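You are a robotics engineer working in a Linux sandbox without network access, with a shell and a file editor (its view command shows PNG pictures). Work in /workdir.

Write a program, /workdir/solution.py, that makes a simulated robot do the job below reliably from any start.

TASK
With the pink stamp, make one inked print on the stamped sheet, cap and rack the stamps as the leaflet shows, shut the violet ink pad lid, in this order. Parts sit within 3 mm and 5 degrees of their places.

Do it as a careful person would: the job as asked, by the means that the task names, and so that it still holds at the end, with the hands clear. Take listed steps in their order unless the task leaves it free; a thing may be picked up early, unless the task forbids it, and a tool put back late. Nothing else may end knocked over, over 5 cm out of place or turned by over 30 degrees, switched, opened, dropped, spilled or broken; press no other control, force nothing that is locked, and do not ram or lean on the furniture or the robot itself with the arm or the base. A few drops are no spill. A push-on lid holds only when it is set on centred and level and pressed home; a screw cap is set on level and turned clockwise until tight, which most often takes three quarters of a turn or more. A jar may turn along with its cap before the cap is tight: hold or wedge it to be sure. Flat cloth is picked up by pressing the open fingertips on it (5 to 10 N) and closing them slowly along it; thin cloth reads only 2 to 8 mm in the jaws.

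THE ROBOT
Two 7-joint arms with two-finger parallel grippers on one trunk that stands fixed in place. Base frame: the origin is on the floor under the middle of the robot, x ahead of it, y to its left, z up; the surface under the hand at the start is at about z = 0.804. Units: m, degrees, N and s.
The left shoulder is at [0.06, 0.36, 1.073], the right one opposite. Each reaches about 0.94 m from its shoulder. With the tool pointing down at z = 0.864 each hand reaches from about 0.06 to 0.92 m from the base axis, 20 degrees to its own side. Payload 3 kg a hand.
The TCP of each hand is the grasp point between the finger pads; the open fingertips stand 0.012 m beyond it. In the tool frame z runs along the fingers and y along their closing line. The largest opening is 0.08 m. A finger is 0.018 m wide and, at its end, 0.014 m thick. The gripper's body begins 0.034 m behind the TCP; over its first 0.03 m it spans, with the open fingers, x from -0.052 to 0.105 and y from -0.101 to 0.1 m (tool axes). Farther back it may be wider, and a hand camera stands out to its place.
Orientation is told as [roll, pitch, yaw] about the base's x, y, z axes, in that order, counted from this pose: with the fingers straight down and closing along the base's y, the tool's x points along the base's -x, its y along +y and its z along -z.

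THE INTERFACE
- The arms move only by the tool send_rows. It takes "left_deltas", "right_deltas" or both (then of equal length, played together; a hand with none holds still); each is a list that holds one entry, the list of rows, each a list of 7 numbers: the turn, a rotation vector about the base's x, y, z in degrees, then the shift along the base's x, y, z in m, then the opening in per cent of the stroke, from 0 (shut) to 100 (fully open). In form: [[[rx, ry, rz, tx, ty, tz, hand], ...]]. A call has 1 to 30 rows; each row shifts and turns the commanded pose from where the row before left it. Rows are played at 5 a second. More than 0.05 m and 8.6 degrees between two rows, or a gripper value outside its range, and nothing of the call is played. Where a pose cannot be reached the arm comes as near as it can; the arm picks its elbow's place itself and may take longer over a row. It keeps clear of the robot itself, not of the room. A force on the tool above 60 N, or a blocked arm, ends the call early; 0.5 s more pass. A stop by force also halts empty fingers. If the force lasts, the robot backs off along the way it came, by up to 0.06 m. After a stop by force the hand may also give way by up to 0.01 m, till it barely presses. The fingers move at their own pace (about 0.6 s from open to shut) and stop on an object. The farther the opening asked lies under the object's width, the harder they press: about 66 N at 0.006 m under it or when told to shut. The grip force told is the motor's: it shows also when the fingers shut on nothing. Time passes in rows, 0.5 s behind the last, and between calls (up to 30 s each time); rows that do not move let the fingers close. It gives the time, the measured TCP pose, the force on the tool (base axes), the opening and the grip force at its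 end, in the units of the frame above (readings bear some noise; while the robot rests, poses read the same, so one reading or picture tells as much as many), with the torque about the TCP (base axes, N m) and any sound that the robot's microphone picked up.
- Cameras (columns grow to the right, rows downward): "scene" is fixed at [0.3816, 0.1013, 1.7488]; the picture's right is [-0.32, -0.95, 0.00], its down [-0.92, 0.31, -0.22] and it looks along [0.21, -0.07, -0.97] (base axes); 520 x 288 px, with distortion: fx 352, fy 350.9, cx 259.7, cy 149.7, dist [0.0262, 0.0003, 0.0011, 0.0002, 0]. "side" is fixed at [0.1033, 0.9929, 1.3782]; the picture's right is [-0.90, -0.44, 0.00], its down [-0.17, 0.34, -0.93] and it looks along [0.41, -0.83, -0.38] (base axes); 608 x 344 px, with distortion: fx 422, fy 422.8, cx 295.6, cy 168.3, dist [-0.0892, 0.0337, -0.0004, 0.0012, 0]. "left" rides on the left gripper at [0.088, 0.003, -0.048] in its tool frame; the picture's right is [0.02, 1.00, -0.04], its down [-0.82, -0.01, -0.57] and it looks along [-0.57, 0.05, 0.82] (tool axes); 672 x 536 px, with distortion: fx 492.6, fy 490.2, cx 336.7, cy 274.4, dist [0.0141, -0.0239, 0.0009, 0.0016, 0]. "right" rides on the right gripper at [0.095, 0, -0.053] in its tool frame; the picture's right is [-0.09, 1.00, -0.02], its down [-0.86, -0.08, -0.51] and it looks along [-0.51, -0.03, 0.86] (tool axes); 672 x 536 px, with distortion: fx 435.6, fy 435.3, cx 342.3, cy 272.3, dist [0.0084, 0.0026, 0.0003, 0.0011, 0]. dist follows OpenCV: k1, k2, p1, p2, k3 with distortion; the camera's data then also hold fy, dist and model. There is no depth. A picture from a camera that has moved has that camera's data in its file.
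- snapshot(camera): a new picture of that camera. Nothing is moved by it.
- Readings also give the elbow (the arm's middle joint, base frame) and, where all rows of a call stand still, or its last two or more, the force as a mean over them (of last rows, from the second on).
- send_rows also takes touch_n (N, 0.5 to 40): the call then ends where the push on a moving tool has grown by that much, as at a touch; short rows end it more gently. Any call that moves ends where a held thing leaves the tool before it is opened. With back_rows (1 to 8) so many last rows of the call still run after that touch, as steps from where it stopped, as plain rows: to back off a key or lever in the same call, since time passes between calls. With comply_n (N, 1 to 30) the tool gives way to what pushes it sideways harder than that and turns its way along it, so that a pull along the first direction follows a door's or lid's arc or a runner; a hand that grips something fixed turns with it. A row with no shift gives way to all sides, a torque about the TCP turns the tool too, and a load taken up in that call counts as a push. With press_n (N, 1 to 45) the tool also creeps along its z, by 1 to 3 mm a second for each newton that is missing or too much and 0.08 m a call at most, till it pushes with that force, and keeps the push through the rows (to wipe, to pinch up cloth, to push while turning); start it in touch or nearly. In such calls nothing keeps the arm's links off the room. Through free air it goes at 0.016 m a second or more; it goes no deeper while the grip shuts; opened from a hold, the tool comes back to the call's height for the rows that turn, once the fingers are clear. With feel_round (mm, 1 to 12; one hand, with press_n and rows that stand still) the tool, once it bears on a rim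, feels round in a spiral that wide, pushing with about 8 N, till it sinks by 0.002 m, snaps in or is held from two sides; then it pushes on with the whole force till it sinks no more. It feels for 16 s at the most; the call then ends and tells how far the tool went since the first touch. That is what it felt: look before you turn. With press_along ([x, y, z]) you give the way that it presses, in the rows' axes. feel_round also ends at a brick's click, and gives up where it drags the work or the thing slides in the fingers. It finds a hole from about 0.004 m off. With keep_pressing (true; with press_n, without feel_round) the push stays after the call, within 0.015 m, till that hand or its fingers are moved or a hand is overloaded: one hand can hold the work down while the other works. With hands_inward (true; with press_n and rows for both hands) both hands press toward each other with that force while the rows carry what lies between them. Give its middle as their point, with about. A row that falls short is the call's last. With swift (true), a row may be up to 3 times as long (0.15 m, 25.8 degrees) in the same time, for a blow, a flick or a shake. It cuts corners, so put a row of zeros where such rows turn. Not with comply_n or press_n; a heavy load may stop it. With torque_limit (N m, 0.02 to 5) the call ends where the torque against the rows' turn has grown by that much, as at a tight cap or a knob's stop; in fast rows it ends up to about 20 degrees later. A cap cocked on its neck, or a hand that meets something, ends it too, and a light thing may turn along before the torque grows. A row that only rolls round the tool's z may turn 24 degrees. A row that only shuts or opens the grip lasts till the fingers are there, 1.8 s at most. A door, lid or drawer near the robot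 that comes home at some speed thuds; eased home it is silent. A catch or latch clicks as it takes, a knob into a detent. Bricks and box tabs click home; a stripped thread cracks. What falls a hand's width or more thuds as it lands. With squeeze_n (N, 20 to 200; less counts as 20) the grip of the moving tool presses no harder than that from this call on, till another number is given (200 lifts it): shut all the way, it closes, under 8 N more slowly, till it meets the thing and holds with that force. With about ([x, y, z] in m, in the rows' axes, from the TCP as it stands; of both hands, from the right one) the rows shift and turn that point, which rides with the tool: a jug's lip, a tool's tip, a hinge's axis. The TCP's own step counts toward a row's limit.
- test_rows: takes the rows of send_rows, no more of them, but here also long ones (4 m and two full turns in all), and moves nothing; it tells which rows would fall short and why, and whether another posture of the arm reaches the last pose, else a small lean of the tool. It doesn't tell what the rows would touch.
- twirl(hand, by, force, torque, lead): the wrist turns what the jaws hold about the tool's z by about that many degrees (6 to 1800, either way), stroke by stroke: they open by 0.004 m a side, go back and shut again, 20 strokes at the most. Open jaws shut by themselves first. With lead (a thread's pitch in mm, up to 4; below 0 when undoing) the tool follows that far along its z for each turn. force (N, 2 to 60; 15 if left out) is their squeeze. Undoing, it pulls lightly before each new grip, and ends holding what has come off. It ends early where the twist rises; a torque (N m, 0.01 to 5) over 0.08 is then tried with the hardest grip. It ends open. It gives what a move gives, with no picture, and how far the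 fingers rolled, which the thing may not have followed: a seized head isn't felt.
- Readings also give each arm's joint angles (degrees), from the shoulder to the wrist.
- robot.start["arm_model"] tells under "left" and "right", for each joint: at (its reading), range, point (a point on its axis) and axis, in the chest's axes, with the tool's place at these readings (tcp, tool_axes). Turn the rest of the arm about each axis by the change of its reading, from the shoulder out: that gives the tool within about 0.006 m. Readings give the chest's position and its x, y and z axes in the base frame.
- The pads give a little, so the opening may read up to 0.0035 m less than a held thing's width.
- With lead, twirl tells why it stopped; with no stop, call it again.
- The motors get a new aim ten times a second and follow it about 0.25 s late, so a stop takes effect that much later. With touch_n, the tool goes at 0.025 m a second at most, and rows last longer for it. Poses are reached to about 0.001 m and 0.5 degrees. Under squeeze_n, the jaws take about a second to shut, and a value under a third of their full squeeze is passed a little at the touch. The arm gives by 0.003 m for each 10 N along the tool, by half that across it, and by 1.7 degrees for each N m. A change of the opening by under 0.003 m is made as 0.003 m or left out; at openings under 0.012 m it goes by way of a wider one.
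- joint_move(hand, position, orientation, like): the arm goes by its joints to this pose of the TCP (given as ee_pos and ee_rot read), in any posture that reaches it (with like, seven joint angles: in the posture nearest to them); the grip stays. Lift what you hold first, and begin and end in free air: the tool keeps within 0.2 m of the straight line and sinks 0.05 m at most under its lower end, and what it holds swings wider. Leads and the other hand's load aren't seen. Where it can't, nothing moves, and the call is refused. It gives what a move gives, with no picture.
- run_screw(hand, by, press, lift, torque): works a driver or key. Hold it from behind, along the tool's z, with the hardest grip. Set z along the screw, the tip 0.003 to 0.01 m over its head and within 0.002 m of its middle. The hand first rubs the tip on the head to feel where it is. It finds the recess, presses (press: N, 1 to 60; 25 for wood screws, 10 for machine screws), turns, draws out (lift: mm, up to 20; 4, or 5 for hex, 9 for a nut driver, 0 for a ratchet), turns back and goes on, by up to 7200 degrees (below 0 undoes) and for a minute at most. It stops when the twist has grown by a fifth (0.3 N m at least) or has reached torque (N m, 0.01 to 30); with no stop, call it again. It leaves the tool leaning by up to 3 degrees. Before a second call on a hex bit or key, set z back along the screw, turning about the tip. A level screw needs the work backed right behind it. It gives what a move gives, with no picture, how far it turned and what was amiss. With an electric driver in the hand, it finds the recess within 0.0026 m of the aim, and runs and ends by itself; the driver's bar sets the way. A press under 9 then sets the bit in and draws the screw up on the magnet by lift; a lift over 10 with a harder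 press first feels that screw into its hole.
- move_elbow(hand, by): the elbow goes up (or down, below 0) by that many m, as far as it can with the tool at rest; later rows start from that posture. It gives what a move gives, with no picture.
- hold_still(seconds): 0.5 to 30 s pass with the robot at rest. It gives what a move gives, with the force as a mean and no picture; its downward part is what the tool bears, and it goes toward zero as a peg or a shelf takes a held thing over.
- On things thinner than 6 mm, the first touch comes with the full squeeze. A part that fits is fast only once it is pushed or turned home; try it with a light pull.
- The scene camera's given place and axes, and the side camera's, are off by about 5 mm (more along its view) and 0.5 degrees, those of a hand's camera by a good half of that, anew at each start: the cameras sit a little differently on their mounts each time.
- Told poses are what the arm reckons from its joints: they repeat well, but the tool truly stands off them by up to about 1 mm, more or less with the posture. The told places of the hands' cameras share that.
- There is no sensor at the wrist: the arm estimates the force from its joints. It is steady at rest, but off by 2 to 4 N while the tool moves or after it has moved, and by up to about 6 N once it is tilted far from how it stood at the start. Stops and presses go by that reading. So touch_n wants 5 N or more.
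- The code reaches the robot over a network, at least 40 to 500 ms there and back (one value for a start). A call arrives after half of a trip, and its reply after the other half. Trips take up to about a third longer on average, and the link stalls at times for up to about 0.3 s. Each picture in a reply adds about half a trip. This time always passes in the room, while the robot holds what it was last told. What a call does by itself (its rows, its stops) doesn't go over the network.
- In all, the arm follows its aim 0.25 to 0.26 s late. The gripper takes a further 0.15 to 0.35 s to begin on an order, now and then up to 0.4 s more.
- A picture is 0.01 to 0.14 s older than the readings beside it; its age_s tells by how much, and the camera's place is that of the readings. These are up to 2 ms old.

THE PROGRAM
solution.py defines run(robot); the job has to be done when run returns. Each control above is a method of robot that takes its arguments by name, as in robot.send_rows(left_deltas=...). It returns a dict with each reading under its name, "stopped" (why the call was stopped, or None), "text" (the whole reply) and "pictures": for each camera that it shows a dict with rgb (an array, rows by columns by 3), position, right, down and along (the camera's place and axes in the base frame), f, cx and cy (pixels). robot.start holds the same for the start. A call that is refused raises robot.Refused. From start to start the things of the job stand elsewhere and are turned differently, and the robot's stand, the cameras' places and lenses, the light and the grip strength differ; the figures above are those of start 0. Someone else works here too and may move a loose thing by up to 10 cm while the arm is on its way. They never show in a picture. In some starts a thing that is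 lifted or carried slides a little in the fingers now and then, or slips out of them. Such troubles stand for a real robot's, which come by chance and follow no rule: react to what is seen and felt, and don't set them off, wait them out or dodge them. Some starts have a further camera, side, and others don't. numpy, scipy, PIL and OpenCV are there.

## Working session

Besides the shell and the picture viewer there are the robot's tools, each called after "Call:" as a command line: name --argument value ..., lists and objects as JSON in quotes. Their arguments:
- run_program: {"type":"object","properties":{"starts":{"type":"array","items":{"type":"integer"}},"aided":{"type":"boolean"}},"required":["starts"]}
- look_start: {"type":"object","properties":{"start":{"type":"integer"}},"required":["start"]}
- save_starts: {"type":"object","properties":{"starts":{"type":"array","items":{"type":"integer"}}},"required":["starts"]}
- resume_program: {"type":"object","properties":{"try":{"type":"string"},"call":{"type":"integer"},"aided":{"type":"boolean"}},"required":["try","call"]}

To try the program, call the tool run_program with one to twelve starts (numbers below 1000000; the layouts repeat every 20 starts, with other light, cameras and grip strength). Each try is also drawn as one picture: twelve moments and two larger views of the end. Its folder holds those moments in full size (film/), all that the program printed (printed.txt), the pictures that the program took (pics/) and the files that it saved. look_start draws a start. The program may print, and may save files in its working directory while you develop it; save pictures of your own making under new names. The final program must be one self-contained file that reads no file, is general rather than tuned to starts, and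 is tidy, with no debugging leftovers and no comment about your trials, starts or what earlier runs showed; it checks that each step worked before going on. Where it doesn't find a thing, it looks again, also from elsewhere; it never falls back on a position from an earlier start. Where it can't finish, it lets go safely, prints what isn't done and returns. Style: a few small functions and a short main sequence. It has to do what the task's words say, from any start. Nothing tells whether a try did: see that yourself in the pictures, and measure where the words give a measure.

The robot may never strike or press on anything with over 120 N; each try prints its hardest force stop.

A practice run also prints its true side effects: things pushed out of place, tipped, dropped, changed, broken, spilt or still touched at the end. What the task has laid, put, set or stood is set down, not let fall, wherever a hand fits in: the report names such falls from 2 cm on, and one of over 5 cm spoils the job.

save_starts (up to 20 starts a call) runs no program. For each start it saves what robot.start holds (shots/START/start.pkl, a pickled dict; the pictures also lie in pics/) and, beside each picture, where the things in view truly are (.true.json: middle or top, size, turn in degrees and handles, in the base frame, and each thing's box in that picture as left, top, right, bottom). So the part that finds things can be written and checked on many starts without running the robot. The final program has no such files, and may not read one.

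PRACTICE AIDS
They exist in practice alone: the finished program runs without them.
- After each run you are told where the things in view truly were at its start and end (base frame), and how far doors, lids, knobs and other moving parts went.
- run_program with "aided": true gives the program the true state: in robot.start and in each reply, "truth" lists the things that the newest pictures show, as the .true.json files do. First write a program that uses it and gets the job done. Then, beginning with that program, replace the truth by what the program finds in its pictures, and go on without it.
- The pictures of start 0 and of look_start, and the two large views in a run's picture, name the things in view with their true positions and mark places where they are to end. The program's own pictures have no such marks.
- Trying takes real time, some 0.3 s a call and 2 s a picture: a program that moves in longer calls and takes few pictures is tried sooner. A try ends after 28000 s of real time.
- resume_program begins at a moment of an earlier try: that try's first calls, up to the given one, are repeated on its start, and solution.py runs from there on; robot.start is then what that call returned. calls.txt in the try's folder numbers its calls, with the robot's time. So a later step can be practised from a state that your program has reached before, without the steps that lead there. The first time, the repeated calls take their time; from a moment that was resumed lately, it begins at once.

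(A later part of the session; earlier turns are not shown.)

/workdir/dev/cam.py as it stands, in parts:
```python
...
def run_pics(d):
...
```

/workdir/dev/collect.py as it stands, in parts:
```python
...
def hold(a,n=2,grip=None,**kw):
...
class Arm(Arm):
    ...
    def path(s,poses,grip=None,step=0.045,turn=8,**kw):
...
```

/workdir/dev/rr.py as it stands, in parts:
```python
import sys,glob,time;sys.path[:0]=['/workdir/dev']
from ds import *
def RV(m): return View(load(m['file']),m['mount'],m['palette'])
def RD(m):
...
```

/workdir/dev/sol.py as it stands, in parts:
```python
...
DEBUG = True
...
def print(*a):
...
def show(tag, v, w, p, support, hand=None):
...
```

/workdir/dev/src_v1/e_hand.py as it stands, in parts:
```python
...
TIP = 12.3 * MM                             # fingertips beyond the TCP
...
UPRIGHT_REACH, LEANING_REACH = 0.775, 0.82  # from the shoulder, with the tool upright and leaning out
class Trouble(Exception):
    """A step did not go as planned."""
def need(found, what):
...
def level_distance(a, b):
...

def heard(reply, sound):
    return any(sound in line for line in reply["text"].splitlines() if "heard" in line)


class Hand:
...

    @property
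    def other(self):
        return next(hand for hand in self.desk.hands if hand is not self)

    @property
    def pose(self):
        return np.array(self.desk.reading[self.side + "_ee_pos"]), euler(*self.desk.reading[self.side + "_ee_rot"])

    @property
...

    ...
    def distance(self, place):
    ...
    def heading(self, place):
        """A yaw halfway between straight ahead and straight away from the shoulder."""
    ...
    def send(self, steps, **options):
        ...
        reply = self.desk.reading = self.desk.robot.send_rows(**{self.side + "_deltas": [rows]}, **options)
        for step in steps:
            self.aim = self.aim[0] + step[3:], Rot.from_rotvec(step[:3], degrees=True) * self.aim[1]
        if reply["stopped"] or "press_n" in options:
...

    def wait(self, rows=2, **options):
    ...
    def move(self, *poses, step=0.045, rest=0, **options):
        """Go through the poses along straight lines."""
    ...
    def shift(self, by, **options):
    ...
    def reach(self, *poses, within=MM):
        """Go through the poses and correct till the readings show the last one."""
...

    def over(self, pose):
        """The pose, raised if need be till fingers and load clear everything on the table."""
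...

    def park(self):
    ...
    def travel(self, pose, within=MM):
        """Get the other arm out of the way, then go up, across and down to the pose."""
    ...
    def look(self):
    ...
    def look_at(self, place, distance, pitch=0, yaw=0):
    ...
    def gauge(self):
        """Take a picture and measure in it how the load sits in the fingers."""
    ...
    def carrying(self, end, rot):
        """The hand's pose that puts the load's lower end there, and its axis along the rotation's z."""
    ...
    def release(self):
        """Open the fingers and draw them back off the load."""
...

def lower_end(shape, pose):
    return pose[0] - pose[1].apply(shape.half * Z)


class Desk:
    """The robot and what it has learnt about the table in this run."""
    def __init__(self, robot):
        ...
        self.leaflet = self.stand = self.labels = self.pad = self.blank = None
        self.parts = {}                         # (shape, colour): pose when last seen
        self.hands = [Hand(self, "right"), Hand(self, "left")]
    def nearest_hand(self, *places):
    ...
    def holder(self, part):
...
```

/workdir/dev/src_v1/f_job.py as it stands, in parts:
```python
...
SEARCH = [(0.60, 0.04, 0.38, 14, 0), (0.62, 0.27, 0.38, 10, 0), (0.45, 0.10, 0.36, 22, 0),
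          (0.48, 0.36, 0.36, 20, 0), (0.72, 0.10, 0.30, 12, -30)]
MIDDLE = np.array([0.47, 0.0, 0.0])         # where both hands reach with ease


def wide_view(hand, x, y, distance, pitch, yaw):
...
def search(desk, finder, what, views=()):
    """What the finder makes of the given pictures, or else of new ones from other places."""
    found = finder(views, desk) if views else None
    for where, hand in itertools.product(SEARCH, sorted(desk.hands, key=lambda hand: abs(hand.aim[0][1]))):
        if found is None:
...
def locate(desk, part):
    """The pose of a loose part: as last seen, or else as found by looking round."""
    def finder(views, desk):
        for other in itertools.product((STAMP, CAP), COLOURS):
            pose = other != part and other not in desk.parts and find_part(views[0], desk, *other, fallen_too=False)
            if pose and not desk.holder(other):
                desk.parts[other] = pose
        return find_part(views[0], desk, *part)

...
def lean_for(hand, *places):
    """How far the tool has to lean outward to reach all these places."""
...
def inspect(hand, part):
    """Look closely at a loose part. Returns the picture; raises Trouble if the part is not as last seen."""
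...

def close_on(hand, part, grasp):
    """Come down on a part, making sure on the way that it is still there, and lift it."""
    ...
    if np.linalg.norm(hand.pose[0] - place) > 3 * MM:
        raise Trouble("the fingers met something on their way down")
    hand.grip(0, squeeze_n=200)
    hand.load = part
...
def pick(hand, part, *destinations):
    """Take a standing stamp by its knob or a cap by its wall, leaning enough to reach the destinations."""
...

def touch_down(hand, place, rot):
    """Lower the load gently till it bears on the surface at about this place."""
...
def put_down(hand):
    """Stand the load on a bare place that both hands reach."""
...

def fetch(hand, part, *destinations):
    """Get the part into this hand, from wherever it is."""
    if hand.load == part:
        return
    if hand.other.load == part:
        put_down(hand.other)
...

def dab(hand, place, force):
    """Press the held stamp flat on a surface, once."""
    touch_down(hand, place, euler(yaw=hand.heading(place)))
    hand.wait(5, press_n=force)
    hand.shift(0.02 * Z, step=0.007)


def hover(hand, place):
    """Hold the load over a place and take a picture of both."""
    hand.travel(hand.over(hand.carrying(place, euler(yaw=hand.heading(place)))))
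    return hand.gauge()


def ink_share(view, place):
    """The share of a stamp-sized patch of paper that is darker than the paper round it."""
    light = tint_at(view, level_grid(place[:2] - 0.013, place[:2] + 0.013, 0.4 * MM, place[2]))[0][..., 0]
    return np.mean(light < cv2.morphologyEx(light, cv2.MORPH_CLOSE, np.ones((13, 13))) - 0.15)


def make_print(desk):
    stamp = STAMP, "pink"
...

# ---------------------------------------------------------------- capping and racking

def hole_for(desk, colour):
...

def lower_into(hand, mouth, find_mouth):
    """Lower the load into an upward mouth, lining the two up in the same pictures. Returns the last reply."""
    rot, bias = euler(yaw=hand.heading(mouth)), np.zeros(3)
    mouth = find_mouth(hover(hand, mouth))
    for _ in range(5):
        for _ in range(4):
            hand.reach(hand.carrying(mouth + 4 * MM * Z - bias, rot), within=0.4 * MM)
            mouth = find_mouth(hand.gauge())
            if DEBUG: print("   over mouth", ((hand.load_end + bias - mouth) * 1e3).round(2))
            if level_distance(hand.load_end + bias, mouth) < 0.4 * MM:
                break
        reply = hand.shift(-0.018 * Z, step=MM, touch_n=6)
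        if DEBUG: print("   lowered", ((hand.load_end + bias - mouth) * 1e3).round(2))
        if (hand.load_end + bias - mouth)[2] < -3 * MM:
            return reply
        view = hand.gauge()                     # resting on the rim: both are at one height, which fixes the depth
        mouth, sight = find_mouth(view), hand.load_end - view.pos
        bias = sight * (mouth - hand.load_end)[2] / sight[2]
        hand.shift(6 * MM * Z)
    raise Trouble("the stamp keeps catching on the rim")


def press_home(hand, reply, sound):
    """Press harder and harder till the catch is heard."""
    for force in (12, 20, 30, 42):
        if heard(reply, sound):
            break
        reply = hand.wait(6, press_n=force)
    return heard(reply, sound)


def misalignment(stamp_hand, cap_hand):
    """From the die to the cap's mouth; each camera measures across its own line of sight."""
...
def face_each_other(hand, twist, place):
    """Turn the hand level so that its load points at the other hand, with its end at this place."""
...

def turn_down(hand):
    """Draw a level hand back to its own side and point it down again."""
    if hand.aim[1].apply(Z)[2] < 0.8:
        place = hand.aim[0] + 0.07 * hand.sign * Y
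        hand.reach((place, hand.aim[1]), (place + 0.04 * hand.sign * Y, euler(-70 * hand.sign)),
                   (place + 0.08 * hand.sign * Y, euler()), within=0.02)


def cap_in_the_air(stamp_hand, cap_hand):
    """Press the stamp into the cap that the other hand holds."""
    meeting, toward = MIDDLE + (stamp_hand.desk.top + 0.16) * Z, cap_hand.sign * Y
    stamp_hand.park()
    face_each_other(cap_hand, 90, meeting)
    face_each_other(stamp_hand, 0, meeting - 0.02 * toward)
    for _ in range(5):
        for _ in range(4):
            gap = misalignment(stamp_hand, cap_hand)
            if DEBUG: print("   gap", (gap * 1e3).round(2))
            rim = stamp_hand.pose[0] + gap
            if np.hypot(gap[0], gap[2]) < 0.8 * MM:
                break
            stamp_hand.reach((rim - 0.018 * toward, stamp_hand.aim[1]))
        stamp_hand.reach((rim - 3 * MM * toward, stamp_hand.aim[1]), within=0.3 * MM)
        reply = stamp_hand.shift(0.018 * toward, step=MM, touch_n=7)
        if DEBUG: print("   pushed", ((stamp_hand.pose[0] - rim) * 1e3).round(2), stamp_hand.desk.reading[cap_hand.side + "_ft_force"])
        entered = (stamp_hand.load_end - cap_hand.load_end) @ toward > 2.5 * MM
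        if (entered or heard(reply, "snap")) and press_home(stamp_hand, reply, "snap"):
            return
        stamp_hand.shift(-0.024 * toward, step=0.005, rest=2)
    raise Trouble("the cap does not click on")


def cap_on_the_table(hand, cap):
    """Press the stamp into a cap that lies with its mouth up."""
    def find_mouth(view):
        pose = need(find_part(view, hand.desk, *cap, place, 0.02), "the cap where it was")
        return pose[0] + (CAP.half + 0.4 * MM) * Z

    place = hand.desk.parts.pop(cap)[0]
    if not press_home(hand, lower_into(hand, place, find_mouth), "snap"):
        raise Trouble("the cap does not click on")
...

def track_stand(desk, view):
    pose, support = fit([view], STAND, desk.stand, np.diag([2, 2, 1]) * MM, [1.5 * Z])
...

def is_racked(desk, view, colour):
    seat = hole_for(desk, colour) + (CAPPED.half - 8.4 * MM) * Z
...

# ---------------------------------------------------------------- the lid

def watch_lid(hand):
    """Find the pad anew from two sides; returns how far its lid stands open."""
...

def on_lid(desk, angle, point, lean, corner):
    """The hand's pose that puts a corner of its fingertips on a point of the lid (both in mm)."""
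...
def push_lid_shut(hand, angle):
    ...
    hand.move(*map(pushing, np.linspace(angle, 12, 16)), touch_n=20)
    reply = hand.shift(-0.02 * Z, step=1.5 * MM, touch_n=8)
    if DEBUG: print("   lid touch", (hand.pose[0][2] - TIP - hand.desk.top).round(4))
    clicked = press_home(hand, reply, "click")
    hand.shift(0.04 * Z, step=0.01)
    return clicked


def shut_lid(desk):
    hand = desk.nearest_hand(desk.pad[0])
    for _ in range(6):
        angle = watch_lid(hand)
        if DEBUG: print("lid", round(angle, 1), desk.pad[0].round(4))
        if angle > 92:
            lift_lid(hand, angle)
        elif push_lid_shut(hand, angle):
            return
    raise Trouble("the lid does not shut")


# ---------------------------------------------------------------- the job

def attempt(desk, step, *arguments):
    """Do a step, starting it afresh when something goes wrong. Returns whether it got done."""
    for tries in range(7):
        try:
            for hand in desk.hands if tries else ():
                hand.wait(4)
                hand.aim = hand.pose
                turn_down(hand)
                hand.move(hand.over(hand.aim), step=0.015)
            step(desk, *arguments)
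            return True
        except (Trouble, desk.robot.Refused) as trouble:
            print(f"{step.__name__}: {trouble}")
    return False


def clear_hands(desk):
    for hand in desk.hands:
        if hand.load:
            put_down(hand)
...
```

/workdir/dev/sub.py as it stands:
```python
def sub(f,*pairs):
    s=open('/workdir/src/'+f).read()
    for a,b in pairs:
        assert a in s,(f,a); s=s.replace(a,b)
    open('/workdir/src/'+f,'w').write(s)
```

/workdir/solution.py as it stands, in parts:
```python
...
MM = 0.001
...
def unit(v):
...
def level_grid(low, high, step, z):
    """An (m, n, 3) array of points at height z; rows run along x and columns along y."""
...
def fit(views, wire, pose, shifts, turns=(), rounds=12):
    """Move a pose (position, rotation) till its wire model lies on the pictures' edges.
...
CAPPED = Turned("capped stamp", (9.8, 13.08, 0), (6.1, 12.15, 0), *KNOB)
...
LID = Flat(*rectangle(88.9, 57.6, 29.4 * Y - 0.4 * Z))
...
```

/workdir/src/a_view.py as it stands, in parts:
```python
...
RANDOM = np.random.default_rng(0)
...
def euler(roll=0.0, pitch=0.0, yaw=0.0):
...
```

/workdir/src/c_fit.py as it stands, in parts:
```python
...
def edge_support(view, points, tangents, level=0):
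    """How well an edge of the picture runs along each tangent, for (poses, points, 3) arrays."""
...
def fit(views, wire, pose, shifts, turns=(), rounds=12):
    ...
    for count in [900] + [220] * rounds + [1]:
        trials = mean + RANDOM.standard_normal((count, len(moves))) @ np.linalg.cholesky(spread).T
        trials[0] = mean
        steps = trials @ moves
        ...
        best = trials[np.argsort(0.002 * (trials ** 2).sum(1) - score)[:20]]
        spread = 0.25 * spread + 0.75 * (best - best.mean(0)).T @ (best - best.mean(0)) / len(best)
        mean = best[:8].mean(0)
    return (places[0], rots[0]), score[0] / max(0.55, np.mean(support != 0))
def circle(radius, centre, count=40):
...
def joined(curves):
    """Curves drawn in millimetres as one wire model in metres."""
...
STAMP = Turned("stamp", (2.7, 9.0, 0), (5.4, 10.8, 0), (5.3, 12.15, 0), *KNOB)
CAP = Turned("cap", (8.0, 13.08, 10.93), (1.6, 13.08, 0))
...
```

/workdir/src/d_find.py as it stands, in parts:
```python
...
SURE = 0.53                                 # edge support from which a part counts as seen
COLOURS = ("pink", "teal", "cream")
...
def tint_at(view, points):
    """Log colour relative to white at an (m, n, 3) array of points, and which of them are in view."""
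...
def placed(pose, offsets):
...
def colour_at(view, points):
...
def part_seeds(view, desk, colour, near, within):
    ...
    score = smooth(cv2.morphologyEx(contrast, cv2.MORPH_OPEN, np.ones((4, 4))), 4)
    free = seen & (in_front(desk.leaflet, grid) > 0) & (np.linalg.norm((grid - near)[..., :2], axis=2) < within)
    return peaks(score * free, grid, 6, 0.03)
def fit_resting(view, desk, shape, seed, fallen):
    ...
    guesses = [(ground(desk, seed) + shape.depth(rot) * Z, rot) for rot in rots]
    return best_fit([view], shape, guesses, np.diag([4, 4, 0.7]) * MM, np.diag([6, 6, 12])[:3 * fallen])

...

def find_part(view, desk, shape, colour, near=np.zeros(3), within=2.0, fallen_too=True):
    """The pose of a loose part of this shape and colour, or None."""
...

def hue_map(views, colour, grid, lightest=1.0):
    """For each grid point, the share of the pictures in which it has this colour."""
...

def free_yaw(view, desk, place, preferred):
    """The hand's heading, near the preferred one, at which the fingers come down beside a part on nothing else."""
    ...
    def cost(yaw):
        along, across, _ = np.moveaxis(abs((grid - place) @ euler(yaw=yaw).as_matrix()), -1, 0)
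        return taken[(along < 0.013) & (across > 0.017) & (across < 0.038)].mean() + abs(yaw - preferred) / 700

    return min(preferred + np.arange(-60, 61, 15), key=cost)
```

```bash
cd /workdir && python - <<'E'
import sys;sys.path[:0]=['/workdir/dev']
from sub import sub
sub('c_fit.py',('''        trials = mean + RANDOM.standard_normal((count, len(moves))) @ np.linalg.cholesky(spread).T
''','''        trials = np.clip(mean + RANDOM.standard_normal((count, len(moves))) @ np.linalg.cholesky(spread).T, -4, 4)
'''),('''(best - best.mean(0)) / len(best)
''','''(best - best.mean(0)) / len(best)
'''))
s=open('src/d_find.py').read()
a=s.index('def find_part');b=s.index('def hue_map')
s=s[:a]+'''def gapes(view, cap):
    """Whether the mouth of a cap that lies flat shows from above."""
    mouth, along = joined([circle(CAP.inner[0], CAP.levels[-1] * Z)])
    if DEBUG: print("   gape", edge_support(view, cap[0] + mouth[None], along).mean().round(2))
    return edge_support(view, cap[0] + mouth[None], along).mean() > 0.45


def find_part(view, desk, shape, colour, near=np.zeros(3), within=2.0, fallen_too=True):
    """The pose of a loose part of this shape and colour, or None."""
    seeds = part_seeds(view, desk, colour, near, within)
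    if shape is CAP:                            # a stamp's foot looks much like a cap
        seeds = [seed for seed in seeds if fit_resting(view, desk, STAMP, seed, False)[1] < SURE]
    for fallen in (False, True)[:1 + fallen_too]:
        fits = [fit_resting(view, desk, shape, seed, fallen) for seed in seeds]
        if DEBUG: print("   seed", colour, shape.name, fallen, sorted(round(float(f[1]), 2) for f in fits)[::-1])
        for pose, support in sorted(fits, key=lambda found: -found[1]):
            if support > SURE - 0.08 * fallen and colour_at(view, placed(pose, circle(5, 0 * Z)[0])) == colour:
                if DEBUG and fallen: show("found", view, shape, pose, support)
                return (pose[0], euler(180)) if shape is CAP and not fallen and gapes(view, pose) else pose
    return None


'''+s[b:]
s=s.replace('np.diag([6, 6, 12])','np.diag([2, 2, 12])')
open('src/d_find.py','w').write(s)
E
python dev/build.py; python - <<'E'
import sys;sys.path[:0]=['/workdir/dev']
from rr import *
sol.show=lambda *a:0
M=run_pics('runs/010_start0')
for i in (13,14,16,17,19,29,30,32,33,34,35):
    t=time.process_time();v=RV(M[i]);p=find_part(v,RD(M[i]),STAMP,'pink');print(i,p and (p[0].round(4),p[1].apply(Z).round(2)),round(time.process_time()-t,1))
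E
```

```text
   seed pink stamp False [0.34, 0.26, 0.16, 0.15, 0.05]
   seed pink stamp True [0.56, 0.37, 0.36, 0.35, 0.28]
13 (array([0.6079, 0.0688, 0.817 ]), array([-0.93,  0.35, -0.14])) 3.6
   seed pink stamp False [0.39, 0.16, 0.14, 0.14, 0.12, 0.1]
   seed pink stamp True [0.5, 0.35, 0.34, 0.29, 0.28, 0.27]
14 (array([0.6094, 0.0694, 0.8164]), array([-0.92,  0.37, -0.14])) 4.2
   seed pink stamp False [0.33, 0.23, 0.17, 0.16, 0.15, 0.14]
   seed pink stamp True [0.51, 0.39, 0.38, 0.3, 0.3, 0.16]
16 (array([0.6087, 0.07  , 0.8165]), array([-0.91,  0.37, -0.16])) 4.3
   seed pink stamp False [0.25, 0.23]
   seed pink stamp True [0.47, 0.32]
17 (array([0.6082, 0.0687, 0.8163]), array([-0.92,  0.36, -0.15])) 1.5
   seed pink stamp False [0.23, 0.17, 0.14]
   seed pink stamp True [0.62, 0.25, 0.09]
19 (array([0.6084, 0.0689, 0.8167]), array([-0.91,  0.36, -0.18])) 2.2
   seed pink stamp False [0.34, 0.26, 0.21, 0.18, 0.17, 0.13]
   seed pink stamp True [0.45, 0.37, 0.36, 0.33, 0.29, 0.27]
29 None 4.3
   seed pink stamp False [0.38, 0.23, 0.21, 0.17, 0.12, 0.1]
   seed pink stamp True [0.51, 0.38, 0.37, 0.33, 0.26, 0.11]
30 (array([0.6124, 0.0732, 0.8167]), array([-0.94,  0.34,  0.  ])) 4.4
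   seed pink stamp False [0.33, 0.26, 0.2, 0.17, 0.14, 0.12]
   seed pink stamp True [0.58, 0.38, 0.38, 0.3, 0.29, 0.14]
32 (array([0.6126, 0.0729, 0.8164]), array([-0.94,  0.34, -0.03])) 4.2
   seed pink stamp False [0.25, 0.19]
   seed pink stamp True [0.49, 0.3]
33 (array([0.6117, 0.0731, 0.8165]), array([-0.94,  0.34, -0.01])) 1.5
   seed pink stamp False [0.33, 0.26]
   seed pink stamp True [0.67, 0.28]
34 (array([0.6126, 0.0729, 0.8167]), array([-0.94,  0.34, -0.04])) 1.6
   seed pink stamp False [0.24, 0.19, 0.14]
   seed pink stamp True [0.65, 0.28, 0.23]
35 (array([0.6123, 0.0727, 0.8162]), array([-0.94,  0.34, -0.03])) 2.3
```

```bash
cd /workdir && python - <<'E'
import sys;sys.path[:0]=['/workdir/dev']
from sub import sub
def between(f,a,b,new):
    s=open('src/'+f).read();i=s.index(a);j=s.index(b,i) if b else len(s)
    open('src/'+f,'w').write(s[:i]+new+s[j:])
open('dev/sub.py','a').write('''def between(f,a,b,new):
    s=open('/workdir/src/'+f).read();i=s.index(a);j=s.index(b,i) if b else len(s)
    open('/workdir/src/'+f,'w').write(s[:i]+new+s[j:])
''')
sub('d_find.py',('free = seen & (in_front(desk.leaflet, grid) > 0) &','free = seen & (in_front(desk.leaflet, grid) > 0.02) &'),
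('''def free_yaw(''','''def hits_leaflet(desk, place, yaw):
    """Whether the gripper's body would touch the leaflet with the fingers at this place."""
    corners = placed((place, euler(yaw=yaw)), [[35, 101, 45], [35, -101, 45], [-105, 0, 60]])
    return in_front(desk.leaflet, corners).min() < 5 * MM


def free_yaw('''),
('''        return taken[(along < 0.013) & (across > 0.017) & (across < 0.038)].mean() + abs(yaw - preferred) / 700
''','''        crowded = taken[(along < 0.013) & (across > 0.017) & (across < 0.038)].mean()
        return crowded + hits_leaflet(desk, place, yaw) + abs(yaw - preferred) / 700
'''))
sub('e_hand.py',('''def heard(reply, sound):
    return any(sound in line for line in reply["text"].splitlines() if "heard" in line)
''','''def lower_end(shape, pose):
    return pose[0] - pose[1].apply(shape.half * Z)
'''),('''def lower_end(shape, pose):
    return pose[0] - pose[1].apply(shape.half * Z)


class Desk''','class Desk'),
('''        for step in steps:
            self.aim =''','''        self.desk.heard += "".join(line for line in reply["text"].splitlines() if "heard" in line)
        for step in steps:
            self.aim ='''),
('''    @property
    def load_pose(''','''    @property
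    def force(self):
        return np.array(self.desk.reading[self.side + "_ft_force"])

    @property
    def load_pose('''),
('''    def over(self''','''    def creep(self, mouth, way):
        """Bring the load's end up to a mouth in short steps, each of which corrects the sideways error."""
        for gap in (7, 4, 1.5) + (4, 1.5) * 3:
            self.shift(mouth - gap * MM * way - self.load_end, step=4 * MM, rest=1)
            if DEBUG: print("     creep", ((self.load_end - mouth) * 1e3).round(2))
            if gap < 2 and np.linalg.norm(np.cross(mouth - self.load_end, way)) < 0.3 * MM:
                break

    def over(self'''),
('''        self.parts = {} ''','''        self.tries, self.heard = 0, ""          # of the step in hand
        self.sheet_touched = False
        self.parts = {} '''))

sub('f_job.py',('''MIDDLE = np.array([0.47, 0.0, 0.0])         # where both hands reach with ease
''','''MIDDLE = np.array([0.47, 0.0, 0.0])         # where both hands reach with ease
FRONT = MIDDLE - 0.05 * X
'''),
('''    for where, hand in itertools.product(SEARCH, sorted(''','''    places = np.roll(SEARCH, -(desk.tries // 2), 0)
    for where, hand in itertools.product(places, sorted('''),
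('''            pose = other != part and other not in desk.parts and find_part(views[0], desk, *other, fallen_too=False)
            if pose and not desk.holder(other):
                desk.parts[other] = pose
''','''            if not desk.tries and other != part and other not in desk.parts and not desk.holder(other):
                if pose := find_part(views[0], desk, *other, fallen_too=False):
                    desk.parts[other] = pose
'''),
('''def close_on(''','''def drag_clear(hand, shape, pose):
    """Press the shut fingers on a hemmed-in part and draw it toward the open table."""
    thickest = placed(pose, -5 * Z) if is_fallen(pose) and shape is not CAP else pose[0]
    hand.move(hand.over(hand.aim), step=0.015)
    hand.opening_asked = 0
    hand.travel((thickest + (shape.depth(pose[1]) + TIP + 0.03) * Z, euler(0, -lean_for(hand, thickest))))
    hand.shift(-0.038 * Z, step=2 * MM, touch_n=6)
    if hand.pose[0][2] - TIP < thickest[2] + shape.depth(pose[1]) + 4 * MM:
        hand.shift(0.035 * unit((FRONT - thickest) * [1, 1, 0]), step=2.5 * MM, press_n=6)


def close_on('''),
('''        raise Trouble("the fingers met something on their way down")
''','''        drag_clear(hand, shape, now)
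        raise Trouble("the fingers met something on their way down")
'''))
between('f_job.py','def touch_down(','def fetch(','''def put_down(hand, rot=None):
    """Set the load on a bare place that both hands reach: on its end, or with the hand turned as given."""
    desk, part = hand.desk, hand.load
    place = find_bare(hand.look_at(FRONT, 0.2, 15), desk, FRONT)
    hand.gauge()
    if rot is None:
        axis = hand.hold[1].apply(Z)
        rot = euler() if is_fallen(hand.hold) else Rot.align_vectors([Z], [axis * np.sign(axis[2])])[0]
    turned = rot * hand.hold[1]
    middle = place + part[0].depth(turned) * Z
    hand.travel((middle + 0.012 * Z - rot.apply(hand.hold[0]), rot))
    hand.shift(-0.011 * Z, step=1.5 * MM, touch_n=7)
    hand.release()
    desk.parts[part] = middle, turned


def stand_up(hand, part):
    """Carry a fallen part to a clear place, take it there at a slant and tip it onto its end."""
    desk, shape = hand.desk, part[0]
    for lean, final_lean in ((0, 0), (-35, 52)):
        inspect(hand, part)
        pose = desk.parts[part]
        held_at = pose[0] if shape is CAP else placed(pose, (shape.half / MM - 1.4) * Z)
        yaw = np.degrees(np.arctan2(*-pose[1].apply(Z)[1::-1]))         # with the part's top toward the camera
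        reverse = 180 * (abs(yaw - hand.heading(held_at)) > 90 and not lean)
        if DEBUG: print("stand_up", hand.side, part[1], shape.name, held_at.round(4), pose[1].apply(Z).round(2), round(yaw), reverse)
        yaw -= np.sign(yaw) * reverse
        if lean_for(hand, held_at) > 6 or hits_leaflet(desk, held_at, yaw):
            drag_clear(hand, shape, pose)
            raise Trouble(f"the {part[1]} {shape.name} lay too far out")
        rot = euler(0, lean, yaw)
        grasp = held_at + rot.apply(6 * MM * Z)
        grasp[2] = max(grasp[2], ground(desk, pose[0])[2] + TIP + (1.5 - lean / 15) * MM)
        close_on(hand, part, (grasp, rot))
        put_down(hand, euler(0, final_lean, hand.sign * (75 - reverse)))


def bring_in_reach(hand, part):
    """See to it that a loose part stands on its end where this hand can take it."""
    pose = locate(hand.desk, part)
    if is_fallen(pose):
        helper = min(hand.desk.hands, key=lambda h: (lean_for(h, pose[0]) // 6, bool(h.load), h.distance(pose[0])))
        if helper.load:
            put_down(helper)
        stand_up(helper, part)
    elif hand.distance(pose[0]) > max(LEANING_REACH - 0.015, hand.other.distance(pose[0])):
        if hand.other.load:
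            put_down(hand.other)
        pick(hand.other, part)
        put_down(hand.other)


''')
sub('f_job.py',('''    if hand.load == part:
        return
''','''    if hand.load == part and hand.hold[1].apply(Z)[2] > 0.9:
        return
'''))
between('f_job.py','def dab(','def hover(','''def dab(hand, place, force):
    """Press the held stamp flat on a surface, in one stroke."""
    rot = euler(yaw=hand.heading(place))
    hand.travel(hand.carrying(place + 0.01 * Z, rot))
    hand.gauge()
    hand.move(hand.carrying(place + 4 * MM * Z, rot), step=3 * MM, rest=2)
    unloaded = hand.force[2]
    for depth in (6.5, 1.2, 1.2, 1.2, 1.2, 1.2, 1.2):
        if hand.force[2] - unloaded < force:
            hand.shift(-depth * MM * Z, step=0.8 * MM, rest=2)
            if DEBUG: print("   dab", (hand.force[2] - unloaded).round(1), ((hand.load_end - place) * 1e3).round(1))
    pressed = hand.force[2] - unloaded
    hand.shift(0.02 * Z, step=4 * MM)
    if pressed < force / 2:
        raise Trouble("the stamp did not meet the surface")


''')
between('f_job.py','def make_print(','# ---------------------------------------------------------------- capping','''def shows_print(hand):
    if DEBUG: print("PRINT", ink_share(hand.look_at(hand.desk.blank, 0.15), hand.desk.blank).round(3))
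    return ink_share(hand.look_at(hand.desk.blank, 0.15), hand.desk.blank) > 0.02


def ink_stamp(hand):
    desk = hand.desk
    felt = placed(desk.pad, -30 * Y)
    desk.pad = search(desk, find_pad, "the violet pad", [hover(hand, felt)])[0]
    if level_distance(felt, placed(desk.pad, -30 * Y)) > 0.01:
        raise Trouble("the pad was not where it had been")
    dab(hand, placed(desk.pad, -30 * Y + Z), 12)


def make_print(desk):
    hand = desk.nearest_hand(desk.pad[0], desk.blank)
    if desk.sheet_touched and shows_print(hand):
        return
    if not hand.load:
        bring_in_reach(hand.other, (CAP, "pink"))
    fetch(hand, (STAMP, "pink"), desk.pad[0], desk.blank, hole_for(desk, "pink"))
    ink_stamp(hand)
    for _ in range(3):
        patch = level_grid(desk.blank[:2] - 0.018, desk.blank[:2] + 0.018, MM, desk.top)
        if paper_and_ink([hover(hand, desk.blank)], patch)[0].mean() > 0.97:
            break
        desk.blank = search(desk, find_blank, "the stamped sheet", [hand.look_at(desk.blank, 0.3)])
    desk.sheet_touched = True
    dab(hand, desk.blank, 13)
    if not shows_print(hand):
        raise Trouble("the stamp left no print")


''')
between('f_job.py','def shows_print(','def ink_stamp(','''def shows_print(hand):
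    place = hand.desk.blank
    hand.travel(hand.over((place, euler(yaw=hand.heading(place)))), 0.01)
    share = ink_share(hand.look(), place)
    if DEBUG: print("PRINT", share.round(3))
    return share > 0.02


''')
between('f_job.py','def lower_into(','def misalignment(','''def lower_into(hand, mouth, find_mouth):
    """Lower the load into an upward mouth, lining the two up in the same pictures."""
    rot, bias = euler(yaw=hand.heading(mouth)), np.zeros(3)
    mouth = find_mouth(hover(hand, mouth))
    for _ in range(5):
        for height in (9, 7):
            hand.reach(hand.carrying(mouth + height * MM * Z - bias, rot), within=1.5 * MM)
            mouth = find_mouth(hand.gauge())
        hand.creep(mouth - bias, -Z)
        hand.shift(-0.015 * Z, step=MM, touch_n=6)
        if DEBUG: print("   lowered", ((hand.load_end + bias - mouth) * 1e3).round(2))
        if (hand.load_end + bias - mouth)[2] < -3 * MM:
            return
        view = hand.gauge()                     # resting on the rim: both are at one height, which fixes the depth
        mouth, sight = find_mouth(view), hand.load_end - view.pos
        bias = sight * (mouth - hand.load_end)[2] / sight[2]
        if DEBUG: print("   on rim", (bias * 1e3).round(2), ((hand.load_end + bias - mouth) * 1e3).round(2))
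        hand.shift(6 * MM * Z)
    raise Trouble("the stamp keeps catching on the rim")


def press_home(hand, sound):
    """Press harder and harder till the catch is heard, then ease off."""
    for force in (12, 20, 30, 42):
        if sound not in hand.desk.heard:
            hand.wait(6, press_n=force)
    hand.wait(4, press_n=5)
    return sound in hand.desk.heard


''')
between('f_job.py','def turn_down(','def track_stand(','''def turn_down(hand):
    """Draw a level hand back to its own side and point it down again."""
    if hand.aim[1].apply(Z)[2] < 0.5:
        place = hand.aim[0] + 0.07 * hand.sign * Y
        hand.reach((place, hand.aim[1]), (place + 0.04 * hand.sign * Y, euler(-70 * hand.sign)),
                   (place + 0.08 * hand.sign * Y, euler()), within=0.02)


def cap_in_the_air(stamp_hand, cap_hand):
    """Press the stamp into the cap that the other hand holds."""
    desk = stamp_hand.desk
    meeting, toward = MIDDLE + (desk.top + 0.16) * Z, cap_hand.sign * Y
    stamp_hand.park()
    face_each_other(cap_hand, 90, meeting)
    face_each_other(stamp_hand, 0, meeting - 0.019 * toward)
    for _ in range(8):
        gap = misalignment(stamp_hand, cap_hand)
        if DEBUG: print("   gap", (gap * 1e3).round(2))
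        apart = cap_hand.load_end - stamp_hand.load_end - gap
        stamp_hand.creep(stamp_hand.load_end + gap, toward)
        stamp_hand.shift(0.017 * toward, step=MM, touch_n=7)
        depth = (stamp_hand.load_end + apart - cap_hand.load_end) @ toward
        if DEBUG: print("   pushed", round(depth * 1e3, 1), desk.reading[cap_hand.side + "_ft_force"])
        if (depth > 2.5 * MM or "snap" in desk.heard) and press_home(stamp_hand, "snap"):
            return
        stamp_hand.shift((-0.018 - depth) * toward, step=0.005, rest=2)
    raise Trouble("the cap does not click on")


def cap_on_the_table(hand, cap):
    """Press the stamp into a cap that lies with its mouth up."""
    def find_mouth(view):
        pose = need(find_part(view, hand.desk, *cap, place, 0.02, False), "the cap where it was")
        return pose[0] + (CAP.half + 0.4 * MM) * Z

    place = hand.desk.parts.pop(cap)[0]
    lower_into(hand, place, find_mouth)
    if not press_home(hand, "snap"):
        raise Trouble("the cap does not click on")


def join(desk, stamp, cap):
    hole = hole_for(desk, stamp[1])
    hand = desk.holder(stamp) or desk.holder(cap) and desk.holder(cap).other or min(desk.hands, key=lambda hand: max(
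        hand.distance(hole), hand.distance(locate(desk, stamp)[0]), hand.other.distance(locate(desk, cap)[0])))
    mouth_up = not desk.holder(cap) and locate(desk, cap)[1].apply(Z)[2] < -0.7
    if not desk.holder(cap):
        bring_in_reach(hand if mouth_up else hand.other, cap)
    fetch(hand, stamp, hole)
    if mouth_up:
        cap_on_the_table(hand, cap)
    else:
        fetch(hand.other, cap)
        fetch(hand, stamp, hole)
        cap_in_the_air(hand, hand.other)


def cap_stamp(desk, colour):
    stamp, cap = (STAMP, colour), (CAP, colour)
    if "snap" not in desk.heard:
        join(desk, stamp, cap)
    if hand := desk.holder(stamp):
        hand.load, hand.hold = (CAPPED, colour), (placed(hand.hold, -1.3 * Z), hand.hold[1])
    if desk.holder(cap):
        desk.holder(cap).release()


''')
between('f_job.py','def is_racked(','# ---------------------------------------------------------------- the lid','''def is_racked(hand, colour):
    """Look whether the capped stamp stands upright in its hole."""
    desk, hole = hand.desk, hole_for(hand.desk, colour)
    view = hand.look_at(hole, 0.17, -lean_for(hand, hole), hand.heading(hole))
    track_stand(desk, view)
    seat = hole_for(desk, colour) + (CAPPED.half - 8.4 * MM) * Z
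    pose, support = fit([view], CAPPED, (seat, euler()), np.diag([1, 1, 0.5]) * MM, [2 * X, 2 * Y])
    if DEBUG: show("racked %s %.1f" % (((pose[0] - seat) * 1e3).round(1), np.degrees(pose[1].magnitude())), view, CAPPED, pose, support)
    return support > 0.45 and level_distance(pose[0], seat) < 2.5 * MM and pose[1].magnitude() < np.radians(5)


def rack_stamp(desk, colour):
    def find_mouth(view):
        track_stand(desk, view)
        return hole_for(desk, colour)

    part, hole = (CAPPED, colour), hole_for(desk, colour)
    hand = desk.holder(part)
    if not hand and is_racked(desk.nearest_hand(hole), colour):
        return
    if hand and (hand.distance(hole) - UPRIGHT_REACH) / 0.0032 > 4 + np.degrees(hand.hold[1].apply(Z)[0]):
        put_down(hand)
    hand = desk.holder(part) or desk.nearest_hand(hole)
    fetch(hand, part, hole)
    lower_into(hand, hole, find_mouth)
    hand.release()
    if not is_racked(hand, colour):
        raise Trouble(f"the {colour} stamp does not stand in its hole")


''')
between('f_job.py','def watch_lid(','def on_lid(','''def felt_is_covered(view, desk):
    """Whether the lid's pale top shows where the dark felt lies."""
    tint = tint_at(view, placed(desk.pad, circle(18, 4 * Z - 30 * Y)[0])[None])[0]
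    if DEBUG: print("   felt", np.percentile(tint[0], [10, 90], 0).round(2).tolist())
    return np.mean((tint[..., 0] > -1.1) & (tint[..., 2] > -0.4)) > 0.7


def watch_lid(hand):
    """Find the pad anew from two sides; returns how far its lid stands open at most."""
    desk = hand.desk
    yaw = (desk.pad[1] * euler(yaw=90)).as_euler("xyz", degrees=True)[2]
    views = [hand.look_at(desk.pad[0], 0.23, -5, 0.6 * yaw + turn) for turn in (-30, 30)]
    if found := find_pad(views, desk):
        (hinge, rot), angle = found
        lid, support = fit(views, LID, (hinge, rot * euler(180 - angle)), np.diag([2, 2, 0.3]) * MM,
                           [Z, rot.apply(4 * X)])
        if DEBUG: show("lid %s" % angle, views[0], LID, lid, support), show("lid", views[1], LID, lid, support)
        if support > 0.5:
            yaw, _, raised = lid[1].as_euler("ZYX", degrees=True)
            desk.pad = lid[0], euler(yaw=yaw)
            return 180 - raised
    if all(felt_is_covered(view, desk) for view in views):
        return 45
    desk.pad = search(desk, find_pad, "the violet pad")[0]
    raise Trouble("the pad was not where it had been")


''')
between('f_job.py','    reply = hand.shift(-0.02 * Z, step=1.5 * MM, touch_n=8)',None,'''    hand.shift(-0.02 * Z, step=1.5 * MM, touch_n=8)
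    if DEBUG: print("   lid touch", (hand.pose[0][2] - TIP - hand.desk.top).round(4))
    press_home(hand, "click")
    hand.shift(0.04 * Z, step=0.01)


def shut_lid(desk):
    hand = desk.nearest_hand(desk.pad[0])
    for _ in range(6):
        if "click" in desk.heard and felt_is_covered(hand.look_at(desk.pad[0], 0.2), desk):
            return
        angle = watch_lid(hand)
        if DEBUG: print("lid", round(angle, 1), desk.pad[0].round(4))
        (lift_lid if angle > 100 else push_lid_shut)(hand, angle)
    raise Trouble("the lid does not shut")


# ---------------------------------------------------------------- the job

def get_ready(desk):
    """Bring both hands to rest, pointing down and clear of the things on the table."""
    for hand in sorted(desk.hands, key=lambda hand: bool(hand.load)):
        if desk.tries:
            hand.wait(4)
            hand.aim = hand.pose
        turn_down(hand)
        hand.move(hand.over(hand.aim), step=0.015)


def attempt(desk, step, *arguments):
    """Do a step, starting it afresh when something goes wrong. Returns whether it got done."""
    desk.heard = ""
    for desk.tries in range(10):
        try:
            get_ready(desk)
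            step(desk, *arguments)
            return True
        except (Trouble, desk.robot.Refused) as trouble:
            print(f"{step.__name__}: {trouble}")
    return False


def clear_hands(desk):
    for hand in desk.hands:
        if hand.load:
            put_down(hand)
    for hand in desk.hands:
        hand.park()


def run(robot):
    desk = Desk(robot)
    steps = [(survey,), (make_print,)]
    steps += [(step, colour) for colour in COLOURS for step in (cap_stamp, rack_stamp)]
    steps += [(shut_lid,)] + [(rack_stamp, colour) for colour in COLOURS]      # a last look at the stand
    while steps and attempt(desk, *steps[0]):
        steps.pop(0)
    attempt(desk, clear_hands)
    for step, *arguments in steps:
        print("not done:", step.__name__, *arguments)
''')
E
python dev/build.py solution.py && python dev/build.py && python -m pyflakes solution.py 2>&1 | head; python -c "import ast;ast.parse(open('/workdir/solution.py').read())"
```

```text
python3.13: No module named pyflakes
```

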